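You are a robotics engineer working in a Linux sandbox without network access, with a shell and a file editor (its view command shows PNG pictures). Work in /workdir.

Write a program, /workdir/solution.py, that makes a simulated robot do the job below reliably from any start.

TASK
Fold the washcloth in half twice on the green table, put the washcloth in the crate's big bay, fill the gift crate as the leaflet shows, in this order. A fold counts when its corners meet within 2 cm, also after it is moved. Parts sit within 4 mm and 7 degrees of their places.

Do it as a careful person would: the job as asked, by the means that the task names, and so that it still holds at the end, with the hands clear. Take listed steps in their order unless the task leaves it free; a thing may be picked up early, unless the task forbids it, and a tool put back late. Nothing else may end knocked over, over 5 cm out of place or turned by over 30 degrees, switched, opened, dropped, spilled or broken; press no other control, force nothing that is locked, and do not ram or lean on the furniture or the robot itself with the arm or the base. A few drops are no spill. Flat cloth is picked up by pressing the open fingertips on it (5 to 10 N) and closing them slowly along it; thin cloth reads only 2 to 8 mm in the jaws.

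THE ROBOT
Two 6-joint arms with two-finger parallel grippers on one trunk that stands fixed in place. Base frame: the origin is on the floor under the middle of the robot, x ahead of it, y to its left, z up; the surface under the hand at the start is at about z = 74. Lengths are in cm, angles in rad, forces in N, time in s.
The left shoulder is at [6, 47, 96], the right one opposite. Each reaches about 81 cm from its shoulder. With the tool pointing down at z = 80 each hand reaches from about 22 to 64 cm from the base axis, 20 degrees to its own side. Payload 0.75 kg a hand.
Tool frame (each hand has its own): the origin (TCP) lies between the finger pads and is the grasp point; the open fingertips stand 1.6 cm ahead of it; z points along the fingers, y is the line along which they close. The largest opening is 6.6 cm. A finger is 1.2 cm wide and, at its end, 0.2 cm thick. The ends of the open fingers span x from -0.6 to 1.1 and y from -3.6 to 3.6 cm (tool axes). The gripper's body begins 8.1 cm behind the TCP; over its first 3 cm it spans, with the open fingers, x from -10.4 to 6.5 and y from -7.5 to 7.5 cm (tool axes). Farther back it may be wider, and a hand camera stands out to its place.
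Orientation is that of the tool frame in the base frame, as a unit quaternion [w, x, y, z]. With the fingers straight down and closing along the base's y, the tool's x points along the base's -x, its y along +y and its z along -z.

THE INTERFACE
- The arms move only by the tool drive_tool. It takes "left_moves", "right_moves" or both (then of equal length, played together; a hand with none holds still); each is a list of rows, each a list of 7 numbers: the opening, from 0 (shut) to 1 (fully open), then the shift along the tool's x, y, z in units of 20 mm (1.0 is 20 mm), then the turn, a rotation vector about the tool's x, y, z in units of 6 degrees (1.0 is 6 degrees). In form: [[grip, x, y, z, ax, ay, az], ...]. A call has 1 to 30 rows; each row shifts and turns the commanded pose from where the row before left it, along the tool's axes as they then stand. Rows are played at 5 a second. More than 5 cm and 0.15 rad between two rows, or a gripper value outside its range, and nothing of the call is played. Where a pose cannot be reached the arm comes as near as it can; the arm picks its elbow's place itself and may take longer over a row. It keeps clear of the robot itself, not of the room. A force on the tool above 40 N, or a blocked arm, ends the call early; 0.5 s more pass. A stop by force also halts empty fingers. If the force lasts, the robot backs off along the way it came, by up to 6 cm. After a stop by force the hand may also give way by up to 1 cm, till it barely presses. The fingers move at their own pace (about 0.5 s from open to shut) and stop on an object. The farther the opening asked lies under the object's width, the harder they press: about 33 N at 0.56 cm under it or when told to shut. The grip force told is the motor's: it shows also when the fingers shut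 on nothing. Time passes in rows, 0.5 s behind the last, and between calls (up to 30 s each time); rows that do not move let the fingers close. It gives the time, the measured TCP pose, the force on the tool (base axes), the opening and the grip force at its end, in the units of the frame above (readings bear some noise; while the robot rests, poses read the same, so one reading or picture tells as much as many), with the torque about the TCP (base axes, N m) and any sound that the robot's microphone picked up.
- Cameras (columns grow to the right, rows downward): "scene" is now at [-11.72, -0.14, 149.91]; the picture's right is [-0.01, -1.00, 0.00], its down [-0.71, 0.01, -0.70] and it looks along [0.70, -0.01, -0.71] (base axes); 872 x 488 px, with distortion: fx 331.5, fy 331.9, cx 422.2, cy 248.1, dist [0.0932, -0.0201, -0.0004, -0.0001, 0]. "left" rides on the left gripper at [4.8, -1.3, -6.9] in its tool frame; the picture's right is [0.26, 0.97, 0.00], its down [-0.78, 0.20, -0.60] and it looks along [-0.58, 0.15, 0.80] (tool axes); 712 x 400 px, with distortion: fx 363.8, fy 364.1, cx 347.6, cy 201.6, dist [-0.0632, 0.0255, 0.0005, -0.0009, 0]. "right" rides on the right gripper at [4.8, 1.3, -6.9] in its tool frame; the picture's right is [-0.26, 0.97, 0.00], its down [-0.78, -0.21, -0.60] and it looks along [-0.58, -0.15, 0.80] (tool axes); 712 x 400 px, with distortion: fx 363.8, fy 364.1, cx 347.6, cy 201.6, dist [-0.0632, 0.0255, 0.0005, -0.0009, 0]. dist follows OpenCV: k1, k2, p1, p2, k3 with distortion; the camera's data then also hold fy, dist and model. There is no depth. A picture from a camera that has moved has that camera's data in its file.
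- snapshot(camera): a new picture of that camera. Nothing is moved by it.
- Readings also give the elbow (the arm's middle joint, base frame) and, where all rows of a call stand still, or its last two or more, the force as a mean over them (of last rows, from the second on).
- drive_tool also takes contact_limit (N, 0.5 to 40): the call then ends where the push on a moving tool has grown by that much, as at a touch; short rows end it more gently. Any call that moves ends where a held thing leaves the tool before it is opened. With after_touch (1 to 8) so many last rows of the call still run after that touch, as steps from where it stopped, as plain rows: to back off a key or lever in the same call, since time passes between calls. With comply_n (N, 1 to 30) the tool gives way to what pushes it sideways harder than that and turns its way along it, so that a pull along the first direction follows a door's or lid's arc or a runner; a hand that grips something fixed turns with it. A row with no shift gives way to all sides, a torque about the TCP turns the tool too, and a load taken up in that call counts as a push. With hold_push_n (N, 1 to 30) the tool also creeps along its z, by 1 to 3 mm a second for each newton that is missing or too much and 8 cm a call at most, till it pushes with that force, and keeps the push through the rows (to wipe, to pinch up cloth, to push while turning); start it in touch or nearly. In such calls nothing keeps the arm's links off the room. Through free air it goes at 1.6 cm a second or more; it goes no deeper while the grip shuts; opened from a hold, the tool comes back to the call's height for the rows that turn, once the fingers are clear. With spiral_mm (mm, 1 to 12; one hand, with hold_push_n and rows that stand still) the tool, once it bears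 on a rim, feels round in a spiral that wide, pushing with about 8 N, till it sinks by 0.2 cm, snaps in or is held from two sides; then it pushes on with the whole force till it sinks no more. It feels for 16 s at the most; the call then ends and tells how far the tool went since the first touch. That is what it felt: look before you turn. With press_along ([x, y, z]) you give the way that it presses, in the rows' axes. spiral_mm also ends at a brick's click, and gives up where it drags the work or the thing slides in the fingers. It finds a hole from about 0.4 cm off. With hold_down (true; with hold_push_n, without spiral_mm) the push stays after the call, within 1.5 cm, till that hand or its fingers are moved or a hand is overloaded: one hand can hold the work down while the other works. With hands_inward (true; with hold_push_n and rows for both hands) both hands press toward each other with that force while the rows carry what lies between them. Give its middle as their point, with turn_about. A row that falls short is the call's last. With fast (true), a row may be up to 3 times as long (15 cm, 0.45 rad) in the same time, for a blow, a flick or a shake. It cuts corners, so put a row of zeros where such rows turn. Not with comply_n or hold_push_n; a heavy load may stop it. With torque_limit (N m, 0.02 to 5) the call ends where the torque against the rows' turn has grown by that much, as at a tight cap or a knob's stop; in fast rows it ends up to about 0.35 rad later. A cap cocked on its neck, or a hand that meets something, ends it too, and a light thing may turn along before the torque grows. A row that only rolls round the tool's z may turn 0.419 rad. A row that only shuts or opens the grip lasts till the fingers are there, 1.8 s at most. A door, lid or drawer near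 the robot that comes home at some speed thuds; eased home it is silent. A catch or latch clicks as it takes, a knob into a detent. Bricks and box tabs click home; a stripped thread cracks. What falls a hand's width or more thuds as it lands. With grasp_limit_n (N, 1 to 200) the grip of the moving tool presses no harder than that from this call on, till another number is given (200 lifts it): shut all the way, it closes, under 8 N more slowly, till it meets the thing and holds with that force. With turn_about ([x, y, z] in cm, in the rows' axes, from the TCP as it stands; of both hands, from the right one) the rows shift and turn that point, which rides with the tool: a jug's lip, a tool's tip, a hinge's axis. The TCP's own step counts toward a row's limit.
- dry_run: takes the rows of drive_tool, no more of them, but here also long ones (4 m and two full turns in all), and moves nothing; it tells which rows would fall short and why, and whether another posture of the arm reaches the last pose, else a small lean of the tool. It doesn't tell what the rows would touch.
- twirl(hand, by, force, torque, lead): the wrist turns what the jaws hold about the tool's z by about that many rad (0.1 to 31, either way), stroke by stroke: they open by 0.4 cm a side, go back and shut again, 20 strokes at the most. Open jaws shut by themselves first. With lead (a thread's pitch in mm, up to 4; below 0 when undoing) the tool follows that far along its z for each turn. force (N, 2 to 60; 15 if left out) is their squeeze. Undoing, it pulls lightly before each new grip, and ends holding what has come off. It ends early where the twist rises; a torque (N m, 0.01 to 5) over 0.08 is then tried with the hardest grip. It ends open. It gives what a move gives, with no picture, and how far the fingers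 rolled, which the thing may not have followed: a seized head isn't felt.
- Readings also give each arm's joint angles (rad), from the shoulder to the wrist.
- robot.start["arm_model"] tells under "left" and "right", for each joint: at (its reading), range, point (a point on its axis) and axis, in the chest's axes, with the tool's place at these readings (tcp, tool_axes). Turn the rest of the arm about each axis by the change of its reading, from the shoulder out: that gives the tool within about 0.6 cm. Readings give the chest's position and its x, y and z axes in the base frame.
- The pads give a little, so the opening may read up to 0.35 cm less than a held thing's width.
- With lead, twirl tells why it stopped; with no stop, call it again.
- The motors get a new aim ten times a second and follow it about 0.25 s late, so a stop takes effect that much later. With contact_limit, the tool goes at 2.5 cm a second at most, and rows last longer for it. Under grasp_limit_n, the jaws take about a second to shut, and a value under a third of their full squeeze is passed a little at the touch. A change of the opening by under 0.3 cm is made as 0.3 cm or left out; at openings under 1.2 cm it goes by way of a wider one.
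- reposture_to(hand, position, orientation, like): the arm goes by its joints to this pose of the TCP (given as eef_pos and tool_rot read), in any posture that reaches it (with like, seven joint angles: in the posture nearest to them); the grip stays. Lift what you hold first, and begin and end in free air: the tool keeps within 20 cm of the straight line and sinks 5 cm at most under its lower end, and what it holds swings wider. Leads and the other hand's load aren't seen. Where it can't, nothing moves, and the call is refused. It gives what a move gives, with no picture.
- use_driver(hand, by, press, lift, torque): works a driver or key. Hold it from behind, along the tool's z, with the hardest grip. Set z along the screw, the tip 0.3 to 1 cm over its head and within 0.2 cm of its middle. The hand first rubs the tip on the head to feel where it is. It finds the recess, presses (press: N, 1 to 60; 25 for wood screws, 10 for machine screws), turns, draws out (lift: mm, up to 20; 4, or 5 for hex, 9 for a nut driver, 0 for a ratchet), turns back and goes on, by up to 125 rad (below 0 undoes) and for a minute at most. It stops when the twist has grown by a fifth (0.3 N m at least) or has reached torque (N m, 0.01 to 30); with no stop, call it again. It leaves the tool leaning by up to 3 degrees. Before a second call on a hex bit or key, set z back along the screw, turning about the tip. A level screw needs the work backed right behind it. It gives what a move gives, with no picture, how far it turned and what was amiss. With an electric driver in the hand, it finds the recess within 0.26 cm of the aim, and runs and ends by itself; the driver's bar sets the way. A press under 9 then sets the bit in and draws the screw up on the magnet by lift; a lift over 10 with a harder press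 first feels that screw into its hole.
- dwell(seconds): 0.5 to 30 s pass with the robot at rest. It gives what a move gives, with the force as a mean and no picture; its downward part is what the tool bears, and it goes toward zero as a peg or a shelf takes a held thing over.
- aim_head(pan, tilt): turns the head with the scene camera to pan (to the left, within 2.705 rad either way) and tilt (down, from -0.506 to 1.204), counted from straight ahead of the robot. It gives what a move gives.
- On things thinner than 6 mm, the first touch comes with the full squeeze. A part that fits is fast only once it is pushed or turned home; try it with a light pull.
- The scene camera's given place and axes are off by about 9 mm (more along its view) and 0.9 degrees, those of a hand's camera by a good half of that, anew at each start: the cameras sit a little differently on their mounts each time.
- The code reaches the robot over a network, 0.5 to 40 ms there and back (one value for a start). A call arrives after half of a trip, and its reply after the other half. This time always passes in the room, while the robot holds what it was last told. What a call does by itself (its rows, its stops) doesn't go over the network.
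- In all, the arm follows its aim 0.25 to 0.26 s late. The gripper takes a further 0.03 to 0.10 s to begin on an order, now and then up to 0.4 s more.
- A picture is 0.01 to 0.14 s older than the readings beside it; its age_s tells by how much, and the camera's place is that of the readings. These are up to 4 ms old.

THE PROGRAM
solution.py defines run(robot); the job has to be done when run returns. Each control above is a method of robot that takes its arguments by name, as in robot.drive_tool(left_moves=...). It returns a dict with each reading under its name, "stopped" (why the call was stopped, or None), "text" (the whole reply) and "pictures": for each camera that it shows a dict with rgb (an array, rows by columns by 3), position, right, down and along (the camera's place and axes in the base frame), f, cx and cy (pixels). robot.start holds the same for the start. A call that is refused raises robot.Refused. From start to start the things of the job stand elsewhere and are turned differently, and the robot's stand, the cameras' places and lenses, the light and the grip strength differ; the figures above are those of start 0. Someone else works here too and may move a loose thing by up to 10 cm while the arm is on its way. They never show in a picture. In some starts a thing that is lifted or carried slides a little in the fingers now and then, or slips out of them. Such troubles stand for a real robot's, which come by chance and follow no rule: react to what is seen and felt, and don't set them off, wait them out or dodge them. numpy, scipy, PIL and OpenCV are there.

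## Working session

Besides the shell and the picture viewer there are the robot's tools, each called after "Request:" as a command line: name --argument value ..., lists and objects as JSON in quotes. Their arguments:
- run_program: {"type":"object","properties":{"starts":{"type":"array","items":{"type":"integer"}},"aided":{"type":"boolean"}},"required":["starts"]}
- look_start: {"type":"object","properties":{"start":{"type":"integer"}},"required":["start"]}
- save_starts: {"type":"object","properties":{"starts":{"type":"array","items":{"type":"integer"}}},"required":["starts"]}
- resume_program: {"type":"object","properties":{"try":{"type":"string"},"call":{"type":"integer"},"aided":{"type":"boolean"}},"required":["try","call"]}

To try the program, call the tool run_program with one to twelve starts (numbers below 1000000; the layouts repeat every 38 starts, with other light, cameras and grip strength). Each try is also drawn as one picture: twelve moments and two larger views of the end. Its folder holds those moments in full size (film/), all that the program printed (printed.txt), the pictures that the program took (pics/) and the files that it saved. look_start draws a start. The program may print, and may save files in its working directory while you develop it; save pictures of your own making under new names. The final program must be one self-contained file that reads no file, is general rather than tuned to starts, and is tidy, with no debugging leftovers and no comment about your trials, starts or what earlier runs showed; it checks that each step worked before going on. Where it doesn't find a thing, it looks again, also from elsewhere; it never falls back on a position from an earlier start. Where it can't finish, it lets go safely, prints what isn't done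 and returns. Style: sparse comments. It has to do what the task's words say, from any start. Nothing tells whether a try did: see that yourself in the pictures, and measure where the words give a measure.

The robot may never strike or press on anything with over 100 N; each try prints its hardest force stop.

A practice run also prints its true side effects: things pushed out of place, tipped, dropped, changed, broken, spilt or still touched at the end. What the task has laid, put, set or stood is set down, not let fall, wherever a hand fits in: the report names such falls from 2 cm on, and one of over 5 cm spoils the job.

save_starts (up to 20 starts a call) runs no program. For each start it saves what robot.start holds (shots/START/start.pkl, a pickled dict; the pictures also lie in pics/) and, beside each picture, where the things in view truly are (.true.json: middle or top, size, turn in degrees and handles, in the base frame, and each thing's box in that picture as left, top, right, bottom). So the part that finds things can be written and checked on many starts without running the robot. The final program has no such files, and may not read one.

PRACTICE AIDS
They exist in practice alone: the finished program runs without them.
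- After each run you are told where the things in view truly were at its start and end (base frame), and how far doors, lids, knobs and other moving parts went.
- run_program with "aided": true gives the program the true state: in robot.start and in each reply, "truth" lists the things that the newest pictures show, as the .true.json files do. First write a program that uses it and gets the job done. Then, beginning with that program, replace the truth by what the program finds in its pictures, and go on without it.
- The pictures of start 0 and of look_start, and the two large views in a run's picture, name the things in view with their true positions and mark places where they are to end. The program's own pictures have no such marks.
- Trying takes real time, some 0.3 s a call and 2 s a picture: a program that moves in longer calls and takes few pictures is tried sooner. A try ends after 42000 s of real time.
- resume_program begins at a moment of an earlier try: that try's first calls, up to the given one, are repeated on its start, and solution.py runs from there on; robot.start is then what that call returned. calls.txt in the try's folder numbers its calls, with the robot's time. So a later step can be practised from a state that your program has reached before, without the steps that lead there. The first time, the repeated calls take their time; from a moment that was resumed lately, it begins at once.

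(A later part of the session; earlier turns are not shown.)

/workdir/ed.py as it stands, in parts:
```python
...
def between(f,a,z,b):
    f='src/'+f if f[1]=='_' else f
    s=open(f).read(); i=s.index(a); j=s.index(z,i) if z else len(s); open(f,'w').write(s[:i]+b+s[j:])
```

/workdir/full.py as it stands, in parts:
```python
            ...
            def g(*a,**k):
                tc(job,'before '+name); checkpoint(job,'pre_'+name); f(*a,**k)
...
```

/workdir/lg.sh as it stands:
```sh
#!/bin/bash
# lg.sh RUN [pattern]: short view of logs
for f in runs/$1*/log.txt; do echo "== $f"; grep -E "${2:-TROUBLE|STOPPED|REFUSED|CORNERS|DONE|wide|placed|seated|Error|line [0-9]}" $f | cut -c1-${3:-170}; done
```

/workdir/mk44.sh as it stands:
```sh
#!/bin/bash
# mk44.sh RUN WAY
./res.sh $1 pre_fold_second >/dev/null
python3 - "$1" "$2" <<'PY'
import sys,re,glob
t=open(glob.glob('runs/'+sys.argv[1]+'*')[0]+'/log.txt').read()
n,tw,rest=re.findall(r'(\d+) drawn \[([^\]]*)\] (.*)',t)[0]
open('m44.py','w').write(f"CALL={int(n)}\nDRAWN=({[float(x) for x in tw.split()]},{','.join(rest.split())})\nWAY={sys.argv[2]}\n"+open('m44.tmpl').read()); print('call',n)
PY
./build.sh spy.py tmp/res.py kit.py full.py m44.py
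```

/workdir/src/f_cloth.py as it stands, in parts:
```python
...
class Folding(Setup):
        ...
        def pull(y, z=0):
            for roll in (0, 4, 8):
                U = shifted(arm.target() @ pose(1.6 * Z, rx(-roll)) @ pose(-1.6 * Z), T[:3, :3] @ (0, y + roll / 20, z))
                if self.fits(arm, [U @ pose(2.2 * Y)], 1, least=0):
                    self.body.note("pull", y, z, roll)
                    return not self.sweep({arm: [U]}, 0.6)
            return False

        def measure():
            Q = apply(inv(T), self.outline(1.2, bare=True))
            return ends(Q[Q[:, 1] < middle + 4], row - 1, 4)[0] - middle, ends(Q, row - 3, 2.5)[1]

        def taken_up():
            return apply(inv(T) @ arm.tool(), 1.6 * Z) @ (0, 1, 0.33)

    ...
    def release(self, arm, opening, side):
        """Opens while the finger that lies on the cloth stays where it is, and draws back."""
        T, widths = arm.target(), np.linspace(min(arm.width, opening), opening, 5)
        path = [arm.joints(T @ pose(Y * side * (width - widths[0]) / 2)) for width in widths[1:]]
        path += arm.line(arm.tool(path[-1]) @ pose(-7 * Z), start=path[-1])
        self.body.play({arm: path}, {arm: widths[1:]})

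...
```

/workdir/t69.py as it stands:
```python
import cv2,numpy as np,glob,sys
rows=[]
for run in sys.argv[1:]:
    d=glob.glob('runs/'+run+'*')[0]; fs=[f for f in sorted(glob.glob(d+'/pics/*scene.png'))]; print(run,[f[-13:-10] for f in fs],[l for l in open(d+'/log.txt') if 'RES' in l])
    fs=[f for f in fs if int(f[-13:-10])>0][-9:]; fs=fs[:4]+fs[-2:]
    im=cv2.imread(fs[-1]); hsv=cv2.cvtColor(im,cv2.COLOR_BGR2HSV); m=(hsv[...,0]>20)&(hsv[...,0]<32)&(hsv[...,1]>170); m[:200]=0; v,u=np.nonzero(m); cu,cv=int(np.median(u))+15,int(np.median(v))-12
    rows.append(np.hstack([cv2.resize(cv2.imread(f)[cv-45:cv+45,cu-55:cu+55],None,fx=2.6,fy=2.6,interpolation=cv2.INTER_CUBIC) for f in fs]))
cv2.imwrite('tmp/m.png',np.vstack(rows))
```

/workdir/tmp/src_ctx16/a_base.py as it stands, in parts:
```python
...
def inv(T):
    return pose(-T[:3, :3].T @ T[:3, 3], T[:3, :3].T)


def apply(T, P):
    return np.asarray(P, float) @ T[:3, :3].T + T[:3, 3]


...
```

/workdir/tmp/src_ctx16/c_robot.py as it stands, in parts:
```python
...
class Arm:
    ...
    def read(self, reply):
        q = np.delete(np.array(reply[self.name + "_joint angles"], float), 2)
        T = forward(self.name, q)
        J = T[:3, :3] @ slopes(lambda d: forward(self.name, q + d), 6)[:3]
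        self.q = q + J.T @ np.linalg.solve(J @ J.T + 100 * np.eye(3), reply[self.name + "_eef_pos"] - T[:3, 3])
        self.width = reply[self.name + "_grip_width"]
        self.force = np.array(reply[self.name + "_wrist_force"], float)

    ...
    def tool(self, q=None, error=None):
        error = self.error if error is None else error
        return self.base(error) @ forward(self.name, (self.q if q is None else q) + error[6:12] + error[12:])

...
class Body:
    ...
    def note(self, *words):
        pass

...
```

```bash
cd /workdir && cat > t72.py <<'EOF'
import glob,re,numpy as np,sys
np.set_printoptions(precision=2,suppress=True,linewidth=200)
for f in sorted(glob.glob('runs/*/log.txt')):
    t=open(f).read(); g=lambda k:[np.array(m.split(),float).reshape(4,3) for m in re.findall(r'CORNERS '+k+r' \[([^\]]*)\]',t)]
    if 'LO tip' not in t or not g('before stow'): continue
    C0=g('before fold_first')[0][:,:2]; d=C0-C0.mean(0); o=[np.argmax(d@k) for k in ((-1,1),(1,1),(1,-1),(-1,-1))]
    S=g('before fold_second')[-1][o,:2]; y=(S[0]+S[1]-S[2]-S[3]); y/=np.linalg.norm(y); R=np.array([(y[1],-y[0]),y])
    C=g('before stow')[-1][o,:2]; w=re.findall(r'lifted None \((\S+)\)\n',t)[0]
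    L=[(np.array(a.split(),float),float(b),float(c),np.array(e.split(),float)) for a,b,c,e in re.findall(r'LO tip \[([^\]]*)\] crease (\S+) left (\S+) true \[([^\]]*)\]',t)]
    hi=[l for l in L if l[0][2]>3.8][-1]; lo=[l for l in L if l[0][2]<3.8]; lo=lo[-2] if len(lo)>1 else lo[-1]
    top=re.findall(r'tip top \[([^\]]*)\]',t); top=np.array(top[0].split(),float) if top else np.full(3,np.nan)
    print(f[5:17],w,f'high {hi[0][1]-hi[2]:.2f} low-left {lo[0][1]-lo[2]:.2f} low-C2 {lo[0][1]-lo[3][1]:.2f} low-C1 {lo[0][1]-lo[3][0]:.2f} h {lo[0][2]:.2f} top-left {top[1]+.33*(top[2]-4.6)-L[-1][2]:.2f} top-C2 {top[1]+.33*(top[2]-4.6)-L[-1][3][1]:.2f}','3-2',(R@(C[2]-C[1]))[1].round(2),'4-1',(R@(C[3]-C[0]))[1].round(2),'4-2',(R@(C[3]-C[1]))[1].round(2))
EOF
python3 t72.py
```

```text
088_start45/ 0.62 high -6.48 low-left -5.44 low-C2 -5.64 low-C1 -4.84 h 2.67 top-left nan top-C2 nan 3-2 0.0 4-1 -0.61 4-2 -1.5
088_start47/ 0.61 high -7.00 low-left -5.71 low-C2 -6.14 low-C1 -5.42 h 2.65 top-left nan top-C2 nan 3-2 -0.01 4-1 -1.08 4-2 -1.7
088_start52/ 0.67 high -7.31 low-left -6.23 low-C2 -6.71 low-C1 -5.68 h 2.66 top-left nan top-C2 nan 3-2 -0.15 4-1 0.16 4-2 -0.96
088_start53/ 0.65 high -6.80 low-left -5.51 low-C2 -6.12 low-C1 -4.86 h 2.63 top-left nan top-C2 nan 3-2 -1.44 4-1 -1.12 4-2 -2.28
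088_start60/ 0.64 high -7.26 low-left -5.87 low-C2 -5.90 low-C1 -5.01 h 2.60 top-left nan top-C2 nan 3-2 -0.1 4-1 -0.89 4-2 -1.7
088_start71/ 0.62 high -6.56 low-left -5.37 low-C2 -5.99 low-C1 -4.91 h 2.62 top-left nan top-C2 nan 3-2 0.25 4-1 0.03 4-2 -1.14
097_start100 0.61 high -6.55 low-left -5.55 low-C2 -5.97 low-C1 -4.84 h 2.74 top-left -5.19 top-C2 -5.62 3-2 0.3 4-1 0.0 4-2 -1.01
097_start102 0.63 high -7.07 low-left -5.76 low-C2 -5.95 low-C1 -4.85 h 2.60 top-left -5.56 top-C2 -5.75 3-2 -0.2 4-1 -0.31 4-2 -1.3
097_start118 0.61 high -6.75 low-left -5.74 low-C2 -6.25 low-C1 -5.14 h 2.69 top-left -5.41 top-C2 -5.93 3-2 0.19 4-1 0.0 4-2 -1.11
097_start75/ 0.60 high -5.79 low-left -4.96 low-C2 -5.20 low-C1 -3.97 h 2.71 top-left -4.69 top-C2 -4.82 3-2 1.59 4-1 1.17 4-2 0.06
097_start77/ 0.60 high -7.00 low-left -5.73 low-C2 -6.03 low-C1 -4.92 h 2.61 top-left -5.45 top-C2 -5.69 3-2 -0.01 4-1 0.3 4-2 -0.81
097_start85/ 0.64 high -7.14 low-left -5.93 low-C2 -6.58 low-C1 -5.44 h 2.65 top-left -5.63 top-C2 -6.28 3-2 0.1 4-1 0.3 4-2 -0.8
097_start95/ 0.59 high -6.56 low-left -5.61 low-C2 -5.64 low-C1 -4.51 h 2.65 top-left -5.31 top-C2 -5.34 3-2 0.1 4-1 0.0 4-2 -1.11
```

```bash
cd /workdir && cat > tmp/e.py <<'EOF'
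from ed import *
f='f_cloth.py'
between(f,'        def taken_up():','    def release(self','''        def taken_up():
            """How far over the fingertips are; above the height of a high pull, rising counts too."""
            return (apply(inv(T) @ arm.tool(), 1.6 * Z) - 4.6 * Z) @ (0, 1, 0.33)

        crease, first = crease, left = measure()
        self.body.note("crease high", crease, first)
        for _ in range(5):
            room = np.fmin(1.0, first - 6.5 - taken_up())
            if not crease < -0.5 or room < 0.2 or not pull(min(-crease, room)):
                break
            crease = measure()[0]
            self.body.note("crease high", crease)
        pull(0.4, -2)
        if crease < 0.1:
            for _ in range(5):
                moved, left = pull(0.8), measure()[1]
                if not (moved and left - first < 0.2):
                    break
            goal = np.fmin(taken_up() + 0.8, left - 5.35)
            self.body.note("tip low", apply(inv(T) @ arm.tool(), 1.6 * Z), left, goal - taken_up())
            pull(-0.1, 2)
            for _ in range(3):
                self.body.note("tip high", apply(inv(T) @ arm.tool(), 1.6 * Z), goal - taken_up())
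                if goal - taken_up() < 0.08 or not pull(goal - taken_up()):
                    break
            self.body.note("tip top", apply(inv(T) @ arm.tool(), 1.6 * Z), goal - taken_up())
            pull(0.5, -2)

''')
EOF
python3 -c "exec(open('tmp/e.py').read())"; ./mk44.sh 097_start75 "[[('m-1',8.5,18,0,0),('s-2',6.8,26,0,0),('s',4.6,30,0,0)]]"
```

```text
call 054
2452 solution.py
```

Request:
resume_program --try "097_start75" --call 54 --aided true

```text
start 75: the program ran to its end; ended at 105 s after 17 calls; force stops 0; side effects: none; picture: runs/101_start75/film.png
truly, at the start (base frame, cm): washcloth middle [50.8, 3.9, 74.4], its own corners [[36.1, 18.9, 74.3], [35.7, -10.5, 74.3], [64.9, -10.8, 74.4], [65.9, 18.2, 74.3]], 98% lying open; green table top [65.5, -3.0, 74.0], turned -90.0 degrees; crate's big bay top [38.3, -23.3, 74.6], turned -90.0 degrees; long divider middle [46.0, 37.0, 76.5], turned -95.0 degrees; short divider middle [41.8, 40.6, 76.5], turned -95.0 degrees; short divider middle [37.3, 41.0, 76.5], turned -95.0 degrees; gift card middle [38.7, 30.4, 77.2], turned -95.0 degrees; bath oil bottle middle [53.9, -50.1, 78.9], turned -19.0 degrees; bath foam bottle middle [67.9, -11.6, 78.9], turned 15.0 degrees; bath salt jar middle [69.6, -43.3, 77.7], turned -5.0 degrees; body scrub jar middle [55.7, -19.5, 77.7], turned -147.0 degrees; body butter jar middle [62.9, -34.1, 77.2], turned 149.0 degrees; clay mask jar middle [65.0, -23.5, 77.2], turned 123.0 degrees; gift crate middle [38.0, -30.0, 76.6], turned -90.0 degrees; divider rack middle [41.5, 37.4, 74.7], turned -95.0 degrees
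truly, at the end (base frame, cm): washcloth middle [38.7, 6.5, 75.4], its own corners [[45.3, 12.7, 74.3], [43.6, 13.1, 76.5], [45.6, 14.8, 75.3], [46.1, 13.9, 74.8]], 28% lying open; green table top [65.5, -3.0, 74.0], turned -90.0 degrees; crate's big bay top [38.3, -23.3, 74.6], turned -90.0 degrees; long divider middle [46.0, 37.0, 76.5], turned -95.0 degrees; short divider middle [41.8, 40.6, 76.5], turned -95.0 degrees; short divider middle [37.3, 41.0, 76.5], turned -95.0 degrees; gift card middle [38.7, 30.4, 77.2], turned -95.0 degrees; bath oil bottle middle [53.9, -50.1, 78.9], turned -19.0 degrees; bath foam bottle middle [67.9, -11.6, 78.9], turned 15.0 degrees; bath salt jar middle [69.6, -43.3, 77.7], turned -5.0 degrees; body scrub jar middle [55.7, -19.5, 77.7], turned -147.0 degrees; body butter jar middle [62.9, -34.1, 77.2], turned 149.0 degrees; clay mask jar middle [65.0, -23.5, 77.2], turned 123.0 degrees; divider rack middle [41.5, 37.4, 74.7], turned -95.0 degrees; gift crate middle [38.0, -30.0, 76.6], turned -90.0 degrees
```

```bash
cd /workdir && ./lg.sh 101 "tip|crease|RES|pull"; python3 t69.py 101_
```

```text
== runs/101_start75/log.txt
059 crease high -0.76 15.17
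059 pull 0.46 0 0
061 crease high -0.68
061 pull 0.40 -2 0
062 pull 0.80 0 0
064 tip low [1.78 9.84 2.74] 15.39 0.80
064 pull -0.10 2 0
065 tip high [1.63 9.74 4.33] 0.38
065 pull 0.38 0 0
066 tip high [ 1.83 10.08  4.75] -0.11
066 tip top [ 1.83 10.08  4.75] -0.11
066 pull 0.50 -2 0
071 RES [ 5.88 14.46  0.3 ] 2nd [0.75 1.23 0.5 ] 3rd [0.22 2.11 1.  ] top [-1.71  0.34  2.2 ] 2.62
101_ ['068', '072', '073', '075', '078', '087'] ['071 RES [ 5.88 14.46  0.3 ] 2nd [0.75 1.23 0.5 ] 3rd [0.22 2.11 1.  ] top [-1.71  0.34  2.2 ] 2.62\n']
```

```bash
cd /workdir && ls && cat build.sh && wc -l src/*.py
```

```text
__pycache__
build.sh
build0.sh
cl.py
cl2.py
dev.py
ed.py
full.py
hp.py
kin.py
kit.py
lab2.py
lg.sh
lib0.py
lint.py
m1.py
m10.py
m11.py
m12.py
m13.py
m14.py
m15.py
m16.py
m17.py
m18.py
m19.py
m2.py
m20.py
m21.py
m22.py
m23.py
m24.py
m25.py
m26.py
m27.py
m28.py
m29.py
m3.py
m30.py
m31.py
m32.py
m33.py
m34.py
m35.py
m36.py
m37.py
m38.py
m39.py
m4.py
m40.py
m41.py
m42.py
m43.py
m44.py
m44.tmpl
m5.py
m6.py
m7.py
m8.py
m9.py
m_cal.py
m_fr.py
mk.sh
mk3.sh
mk44.sh
off.py
pics
pics.py
pinchlab.py
rect.py
res.sh
runs
sheet.py
shots
solution.py
spy.py
src
start0
t1.py
t10.py
t11.py
t12.py
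t13.py
t14.py
t15.py
t16.py
t17.py
t18.py
t19.py
t2.py
t20.py
t21.py
t22.py
t23.py
t24.py
t25.py
t26.py
t27.py
t28.py
t29.py
t3.py
t30.py
t31.py
t32.py
t33.py
t34.py
t35.py
t36.py
t37.py
t38.py
t39.py
t4.py
t40.py
t41.py
t42.py
t43.py
t44.py
t45.py
t46.py
t47.py
t48.py
t49.py
t5.py
t50.py
t51.py
t52.py
t53.py
t54.py
t55.py
t56.py
t57.py
t58.py
t59.py
t6.py
t60.py
t61.py
t62.py
t63.py
t64.py
t65.py
t66.py
t67.py
t68.py
t69.py
t7.py
t70.py
t71.py
t72.py
t8.py
t9.py
tmp
truth.py
#!/bin/bash
# build.sh [extra files...]: concatenates src/*.py (and dev mains) into solution.py; without extras the dev hooks are stripped
python3 - "$@" <<'PY'
import sys,glob,re
parts=[]
for f in sorted(glob.glob('src/[a-z]_*.py'))+sys.argv[1:]:
    t=''.join(l for l in open(f) if not l.startswith('from src.'))
    parts.append(t.strip('\n'))
s='\n\n\n'.join(parts)+'\n'
if len(sys.argv)==1:
    s=s.replace('''    def note(self, *words):
        pass

''','')
    s=''.join(l for l in s.splitlines(True) if not re.match(r'\s*(self\.)?body\.note\(',l))
    assert 'note(' not in s and 'truth' not in s
open('solution.py','w').write(s)
PY
python3 -m py_compile solution.py && wc -l solution.py
    72 src/a_base.py
   322 src/b_vision.py
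   295 src/c_robot.py
   314 src/d_world.py
   182 src/e_setup.py
   379 src/f_cloth.py
   460 src/g_plates.py
   258 src/h_jars.py
    50 src/i_job.py
  2332 total
```

```bash
cd /workdir && cp -r src tmp/src_ctx17 && cat src/a_base.py src/b_vision.py
```

```text
from itertools import chain, product

import numpy as np
import cv2
from scipy.optimize import linprog
from scipy.spatial import cKDTree
from scipy.spatial.transform import Rotation
from scipy.stats import theilslopes

TABLE = 74.0
DOWN = np.diag([-1.0, 1.0, -1.0])
SIDE = {"left": 1.0, "right": -1.0}
X, Y, Z = np.eye(3)


def vec(*v):
    return np.array(v, float)


def unit(v):
    return v / (np.linalg.norm(v, axis=-1, keepdims=True) + 1e-12)


def rexp(v):
    return cv2.Rodrigues(np.asarray(v, float))[0]


def rlog(R):
    return Rotation.from_matrix(R).as_rotvec()


def rx(deg):
    return rexp(X * np.radians(deg))


def ry(deg):
    return rexp(Y * np.radians(deg))


def rz(deg):
    return rexp(Z * np.radians(deg))


def pose(p=(0, 0, 0), R=np.eye(3)):
    T = np.eye(4)
    T[:3, :3], T[:3, 3] = R, p
    return T


def inv(T):
    return pose(-T[:3, :3].T @ T[:3, 3], T[:3, :3].T)


def apply(T, P):
    return np.asarray(P, float) @ T[:3, :3].T + T[:3, 3]


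def twist(v):
    return pose(v[:3], rexp(v[3:]))


def untwist(T):
    return np.r_[T[:3, 3], rlog(T[:3, :3])]


def shifted(T, d):
    return pose(T[:3, 3] + d, T[:3, :3])


def blend(A, B, t):
    R = A[:3, :3] @ rexp(t * rlog(A[:3, :3].T @ B[:3, :3]))
    return pose(A[:3, 3] + t * (B[:3, 3] - A[:3, 3]), R)
from src.a_base import *


# Pictures and edge fitting

PAINT = {
    "table": ((112, 156, 135),) * 2,
    "wood": ((208, 180, 135), (128, 96, 58)),
    "rack": ((165, 132, 95), (100, 76, 50)),
    "purple": ((118, 76, 116), (68, 38, 64)),
    "card": ((225, 222, 212), (165, 160, 150)),
    "brass": ((190, 150, 45), (105, 80, 22)),
    "cloth": ((222, 196, 62), (170, 145, 40)),
    "orange": ((235, 140, 55), (170, 90, 25)),
    "blue": ((75, 120, 200), (35, 70, 140)),
    "pink": ((232, 150, 190), (165, 95, 125)),
    "green": ((80, 165, 95), (42, 105, 55)),
    "white": ((232, 236, 238), (165, 170, 168)),
    "black": ((62, 66, 72), (28, 31, 33)),
    "finger": ((30, 32, 32),) * 2,
}


# Log red/green, log blue/green, and the range of log brightness, all against the table's colour
TONES = (("table", 0, 0, -0.9, 0.4), ("cloth", 0.41, -0.87, -1.2, 0.5), ("cloth", 0.36, -0.6, -0.8, 0.5),
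         ("wood", 0.46, -0.23, -1.0, 0.5), ("orange", 0.78, -0.75, -0.9, 0.3), ("orange", 0.66, -0.34, 0, 0.4),
         ("blue", -0.3, 0.57, -0.9, 0.1), ("pink", 0.65, 0.28, -0.35, 0.6), ("purple", 0.62, 0.33, -1.6, -0.45),
         ("green", -0.31, -0.35, -1.0, 0.1), ("white", 0.24, 0.1, -0.05, 0.9), ("black", 0.2, 0.15, -2.5, -0.6))


def tones(img):
    log = np.log(img + 2)
    return np.stack([log[..., 0] - log[..., 1], log[..., 2] - log[..., 1], log.mean(-1)], -1)


class View:
    """One picture with its lens; points are in the camera's own frame."""

    def __init__(self, picture):
        self.rgb = np.ascontiguousarray(picture["rgb"][..., :3])
        self.h, self.w = self.rgb.shape[:2]
        self.f = vec(picture["f"], picture.get("fy", picture["f"]))
        self.c = vec(picture["cx"], picture["cy"]) - 0.5
        self.dist = np.array(picture.get("dist", np.zeros(5)), float)
        U, _, V = np.linalg.svd(np.array([picture["right"], picture["down"], picture["along"]], float).T)
        self.told = pose(picture["position"], U @ V)
        self.img = self.rgb.astype(np.float32)
        self.free = np.ones((self.h, self.w), bool)
        self.label = self.arm = None

    def cover(self, P):
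        """Leaves out what lies behind a convex body."""
        uv = self.project(P[np.hypot(P[:, 0], P[:, 1]) < 1.7 * P[:, 2]])
        if len(uv) > 2:
            mask, hull = np.zeros((self.h, self.w), np.uint8), cv2.convexHull(uv.round().astype(np.int32))
            cv2.fillConvexPoly(mask, hull, 1)
            self.free &= cv2.polylines(mask, [hull], True, 1, 6) == 0

    def table_tone(self):
        """The table's colour, from the part of it within reach, and how much of that shows."""
        P = np.stack(np.meshgrid(np.arange(28, 85.0), np.arange(-55, 45.0), [TABLE]), -1).reshape(-1, 3)
        C = apply(inv(self.told), P)
        uv = self.project(C)
        tone = tones(self.sample(uv[self.sees(uv) & (C[:, 2] > 2)], cv2.blur(self.img, (3, 3))))
        middle = vec(-0.3, -0.14, 4.8)
        for width in (0.17, 0.1, 0.06):
            m = (np.abs(tone - middle) < (width, width, 0.7)).all(1)
            middle = np.median(tone[m], 0) if m.any() else middle
        return middle, m.sum()

    def sort_colours(self, table):
        tone = tones(cv2.GaussianBlur(self.img, (0, 0), 0.8)) - table.astype(np.float32)
        gap = np.array([np.hypot(np.hypot(tone[..., 0] - a, tone[..., 1] - b),
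                                 0.5 * (tone[..., 2] - np.clip(tone[..., 2], low, high)))
                        for _, a, b, low, high in TONES])
        self.label = np.where((gap.min(0) < 0.25) & self.free, gap.argmin(0), -1)

    def shows(self, camera, P, *paints):
        """For points in the base frame: 1 where the picture has one of the paints."""
        C = apply(inv(camera), P)
        uv = self.project(C)
        return self.sample(uv, self.mask(*paints).astype(np.float32)) * (self.sees(uv, 0) & (C[..., 2] > 1))

    def mask(self, *paints):
        return np.isin(self.label, [i for i, tone in enumerate(TONES) if tone[0] in paints])

    def project(self, P):
        P = np.asarray(P, float)
        n = P[..., :2] / np.maximum(P[..., 2:], 1e-3)
        r2 = np.minimum((n * n).sum(-1), 3.0)
        k1, k2, p1, p2, k3 = self.dist
        x, y = np.clip(n[..., 0], -2, 2), np.clip(n[..., 1], -2, 2)
        skew = np.stack([2 * p1 * x * y + p2 * (r2 + 2 * x * x), p1 * (r2 + 2 * y * y) + 2 * p2 * x * y], -1)
        return (n * (1 + r2 * (k1 + r2 * (k2 + r2 * k3)))[..., None] + skew) * self.f + self.c

    def rays(self, uv):
        uv = np.asarray(uv, float)
        d = np.concatenate([(uv - self.c) / self.f, np.ones(uv.shape[:-1] + (1,))], -1)
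        for _ in range(8):
            d[..., :2] += 0.9 * (uv - self.project(d)) / self.f
        return unit(d)

    def sees(self, uv, margin=3):
        u, v = uv[..., 0], uv[..., 1]
        inside = (u > margin) & (v > margin) & (u < self.w - 1 - margin) & (v < self.h - 1 - margin)
        return inside & self.free[np.clip(v, 0, self.h - 1).astype(int), np.clip(u, 0, self.w - 1).astype(int)]

    def sample(self, uv, img=None):
        img = self.img if img is None else img
        flat = np.asarray(uv, np.float32).reshape(-1, 2)
        n = len(flat)
        grid = np.zeros((-(-max(n, 1) // 512) * 512, 2), np.float32)
        grid[:n] = flat
        out = cv2.remap(img, grid.reshape(-1, 512, 2), None, cv2.INTER_LINEAR, borderMode=cv2.BORDER_REPLICATE)
        return out.reshape((-1,) + img.shape[2:])[:n].reshape(uv.shape[:-1] + img.shape[2:])


class Shape:
    """Boxes (x0, x1, y0, y1, z0, z1, paint) and upright cylinders (radius, z0, z1, paint)."""

    def __init__(self, boxes=(), tubes=(), step=0.5):
        self.boxes, self.tubes = list(boxes), list(tubes)
        P, D = [np.zeros((0, 3))], [np.zeros((0, 3))]
        for box in self.boxes:
            span = np.reshape(box[:6], (3, 2)).astype(float)
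            for a in range(3):
                length = span[a, 1] - span[a, 0]
                n = max(1, int(round(length / step)))
                for u in span[(a + 1) % 3]:
                    for v in span[(a + 2) % 3]:
                        p = np.zeros((n, 3))
                        p[:, a] = span[a, 0] + (np.arange(n) + 0.5) * length / n
                        p[:, (a + 1) % 3], p[:, (a + 2) % 3] = u, v
                        P.append(p)
                        D.append(np.tile(np.eye(3)[a], (n, 1)))
        feet = []
        for r, z0, z1, _ in self.tubes:
            a = np.linspace(0, 2 * np.pi, int(2 * np.pi * r / step) + 1)[1:]
            P.append(np.c_[r * np.cos(a), r * np.sin(a), np.full(len(a), z1)])
            D.append(np.c_[-np.sin(a), np.cos(a), 0 * a])
            feet.append(P[-1] + Z * (z0 - z1))
        self.P, self.D, self.step = np.vstack(P), np.vstack(D), step
        self.hull = np.vstack(P + feet)
        self.middle = (self.hull.min(0) + self.hull.max(0)) / 2
        self.radius = np.linalg.norm(self.hull - self.middle, axis=1).max()

    def edges(self, eye):
        P, D = [self.P], [self.D]
        for r, z0, z1, _ in self.tubes:
            d = np.hypot(eye[0], eye[1])
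            z = np.arange(z0 + self.step / 2, z1, self.step)
            for s in (-1, 1) if d > r else ():
                a = np.arctan2(eye[1], eye[0]) + s * np.arccos(r / d)
                P.append(np.c_[np.full(len(z), r * np.cos(a)), np.full(len(z), r * np.sin(a)), z])
                D.append(np.tile(Z, (len(z), 1)))
        return np.vstack(P), np.vstack(D)

    def distance(self, P):
        """Signed distance from each point to the nearest solid."""
        gaps = [np.abs(P - np.reshape(b[:6], (3, 2)).mean(1)) - np.ptp(np.reshape(b[:6], (3, 2)), axis=1) / 2
                for b in self.boxes]
        gaps += [np.c_[np.hypot(P[:, 0], P[:, 1]) - r, np.abs(P[:, 2] - (z0 + z1) / 2) - (z1 - z0) / 2]
                 for r, z0, z1, _ in self.tubes]
        return np.min([np.linalg.norm(np.maximum(g, 0), axis=1) + np.minimum(g.max(1), 0) for g in gaps], 0)

    def hits(self, o, d):
        """Yields depth, face axis and paint of each solid along the rays."""
        d = np.where(np.abs(d) < 1e-9, 1e-9, d)
        for box in self.boxes:
            a, b = (np.array(box[0:6:2]) - o) / d, (np.array(box[1:6:2]) - o) / d
            near = np.minimum(a, b)
            t = near.max(1)
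            yield np.where((t < np.maximum(a, b).min(1)) & (t > 0), t, np.inf), near.argmax(1), box[6]
        for r, z0, z1, paint in self.tubes:
            A, B = (d[:, :2] ** 2).sum(1), d[:, :2] @ o[:2]
            disc = B * B - A * (o[:2] @ o[:2] - r * r)
            root = np.sqrt(np.maximum(disc, 0))
            a, b = (z0 - o[2]) / d[:, 2], (z1 - o[2]) / d[:, 2]
            side, cap = (-B - root) / A, np.minimum(a, b)
            t = np.maximum(side, cap)
            hit = (disc > 0) & (t > 0) & (t < np.minimum((root - B) / A, np.maximum(a, b)))
            yield np.where(hit, t, np.inf), np.where(cap > side, 2, 0), paint


def cast(camera, rays, scene):
    """Depth, expected colour and index of the thing that each ray meets first."""
    down = (rays @ camera[:3, :3].T)[:, 2]
    depth = np.where(down < -1e-3, (TABLE - camera[2, 3]) / np.minimum(down, -1e-3), 1e3) + 0.02
    colour = np.tile(vec(*PAINT["table"][0]), (len(rays), 1))
    index = np.full(len(rays), -1)
    for k, (shape, T) in enumerate(scene):
        M = inv(T) @ camera
        for t, axis, paint in shape.hits(M[:3, 3], rays @ M[:3, :3].T):
            m = t < depth
            depth[m], index[m] = t[m], k
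            colour[m] = np.array(PAINT[paint])[(np.abs(T[2, axis[m]]) < 0.7).astype(int)]
    return depth, colour, index


def image_normals(view, P, D):
    uv = view.project(P)
    t = unit(view.project(P + 0.01 * D) - uv)
    return uv, np.stack([-t[:, 1], t[:, 0]], -1)


def visible_edges(view, camera, shape, T, others=()):
    """Edge points of a shape that should show, with the colour step across each and its width in pixels."""
    M = inv(camera) @ T
    P, D = shape.edges(inv(M)[:3, 3])
    C = apply(M, P)
    uv, n = image_normals(view, C, D @ M[:3, :3].T)
    height = apply(T, P)[:, 2] - TABLE
    m = (C[:, 2] > 2) & view.sees(uv) & (height > min(0.7, height.max() - 0.5))
    P, D, C, uv, n = P[m], D[m], C[m], uv[m], n[m]
    scene = [(shape, T), *others]
    (d0, c0, i0), (d1, c1, i1) = (cast(camera, view.rays(uv + s * 0.4 * n), scene) for s in (-1, 1))
    far = np.linalg.norm(C, axis=1)
    slack = (0.8 if shape.tubes else 0.25) + 0.015 * far
    own = ((i0 == 0) & (np.abs(d0 - far) < slack)) | ((i1 == 0) & (np.abs(d1 - far) < slack))
    m = own & (np.minimum(d0, d1) > far - slack) & (np.linalg.norm(c1 - c0, axis=1) > 25)
    return P[m], D[m], (c1 - c0)[m], np.maximum(1, (0.05 if shape.tubes else 0) * view.f[0] / far[m])


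def find_steps(view, uv, n, step, reach):
    """Offset along each normal to the expected colour step, and how clear it is."""
    s = np.arange(-reach - 2, reach + 2.01, 0.5)
    line = uv[:, None] + s[:, None] * n[:, None]
    t = np.stack([n[:, 1], -n[:, 0]], -1)[:, None]
    profile = sum(view.sample(line + k * t) for k in (-2, -1, 0, 1, 2)) / 5
    slope = profile[:, 3:] + profile[:, 2:-1] - profile[:, 1:-2] - profile[:, :-3]
    s = (s[1:-2] + s[2:-1]) / 2
    size = np.linalg.norm(step, axis=1)
    along = np.einsum("ijk,ik->ij", slope, step / size[:, None])
    g = (along - 0.5 * np.sqrt(np.maximum((slope ** 2).sum(-1) - along ** 2, 0))) / size[:, None]
    peak = (g[:, 1:-1] >= g[:, :-2]) & (g[:, 1:-1] > g[:, 2:])
    merit = np.where(peak, np.minimum(g[:, 1:-1], 0.6) * np.exp(-0.7 * (s[1:-1] / reach) ** 2), -1)
    i, k = np.arange(len(uv)), merit.argmax(1) + 1
    a, b, c = along[i, k - 1], along[i, k], along[i, k + 1]
    offset = s[k] + 0.5 * np.clip(0.5 * (a - c) / np.minimum(a - 2 * b + c, -1e-6), -1, 1)
    good = (merit.max(1) > 0) & view.sees(uv + offset[:, None] * n)
    return offset, np.where(good, np.clip((g[i, k] - 0.06) / 0.25, 0, 1), 0)


def edge_terms(view, M, edges, reach):
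    """Pixel offsets of the edges, their weights, and their slopes against a twist of the shape."""
    P, D, step, width = edges
    R = M[:3, :3]
    C = apply(M, P)
    uv, n = image_normals(view, C, D @ R.T)
    offset, clear = find_steps(view, uv, n * width[:, None], step, reach)
    G = np.stack([((view.project(C + 0.01 * R[:, a]) - uv) * n).sum(1) * 100 / width for a in range(3)], -1)
    return offset, clear, np.c_[G, np.cross(P, G)]


def fit_edges(view, M, edges, cov, reaches=(8, 5, 3, 2, 2), expected=None):
    """Refines a shape's pose M in the camera; cov is the doubt about the expected pose, in the shape's frame.
    Gives the pose, the information that the picture holds on it and the share of edges found."""
    start, prior = M if expected is None else expected, np.linalg.inv(cov)
    info, share = np.zeros((6, 6)), 0.0
    if len(edges[0]) < 6:
        return M, info, share
    for reach in reaches:
        offset, clear, J = edge_terms(view, M, edges, reach)
        x0, x = untwist(inv(start) @ M), np.zeros(6)
        for scale in (reach / 2, reach / 4, reach / 4):
            w = clear / (1 + ((offset - J @ x) / scale) ** 2) ** 2 / (0.35 * reach) ** 2
            info = (J * w[:, None]).T @ J
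            x = np.linalg.solve(info + prior, J.T @ (w * offset) - prior @ x0)
        M = M @ twist(x)
        share = np.mean((clear > 0.15) & (np.abs(offset - J @ x) < 1.0))
    return M, info, share


def search_edges(view, M, edges, cov, count=6):
    """Poses within cov at which the picture shows most of the expected colour steps."""
    rng = np.random.default_rng(0)
    pick = rng.permutation(len(edges[0]))[:160]
    P, D, step = (e[pick] for e in edges[:3])
    _, n = image_normals(view, apply(M, P), D @ M[:3, :3].T)
    step = unit(step).astype(np.float32)
    root = np.linalg.cholesky(cov)
    spread = np.median(np.std([view.project(apply(M @ twist(root @ z), P)) for z in rng.normal(size=(20, 6))], 0))
    zs = rng.normal(size=(2500, 6)) * 1.2
    for blur, width in ((spread / 5, 0.3), (spread / 9, 0.15), (spread / 16, 0.07), (spread / 25, 0)):
        blur = max(blur, 1.0)
        soft = cv2.GaussianBlur(view.img, (0, 0), blur * 0.7)
        x = zs @ root.T
        C = np.einsum("kij,nj->kni", Rotation.from_rotvec(x[:, 3:]).as_matrix(), P) + x[:, None, :3]
        uv = view.project(apply(M, C))
        g = view.sample(uv + blur * n, soft) - view.sample(uv - blur * n, soft)
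        along = (g * step).sum(-1)
        match = np.clip(along - 0.5 * np.sqrt(np.maximum((g * g).sum(-1) - along ** 2, 0)), -15, 40) / 40
        score = (match * view.sees(uv)).mean(1) - 0.002 * (zs * zs).sum(1)
        zs = zs[np.argsort(-score)]
        if width:
            zs = np.vstack([zs[:40], np.repeat(zs[:40], 25, 0) + width * rng.normal(size=(1000, 6))])
    keep = [zs[0]]
    for z in zs[1:200]:
        if len(keep) < count and min(np.linalg.norm(z - k) for k in keep) > 0.8:
            keep.append(z)
    return [M @ twist(root @ z) for z in keep]


def match_shape(view, shape, T, expected, cov, others=(), reach=8):
    """Fits a shape that stands at T and is expected, with doubt cov, at a pose in the camera."""
    def edges(M):
        return visible_edges(view, T @ inv(M), shape, T, others)

    first = edges(expected)
    if len(first[0]) < 12:
        return expected, np.zeros((6, 6)), 0.0
    best = fit_edges(view, expected, first, cov, (reach, 0.6 * reach, 3, 2, 2))
    if best[2] < 0.8:
        for M in search_edges(view, expected, first, cov):
            best = max(best, fit_edges(view, M, edges(M), cov, expected=expected), key=lambda fit: fit[2])
    M, (P, D, step, width) = best[0], edges(best[0])
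    if shape.tubes:
        # Round things mirror and shade, so the colour steps are taken as they come.
        uv, n = image_normals(view, apply(M, P), D @ M[:3, :3].T)
        soft, n = cv2.blur(view.img, (3, 3)), 2.5 * n * width[:, None]
        step = 90 * unit(view.sample(uv + n, soft) - view.sample(uv - n, soft) + 1e-3)
    return fit_edges(view, M, (P, D, step, width), cov, (3, 2, 2), expected)
```

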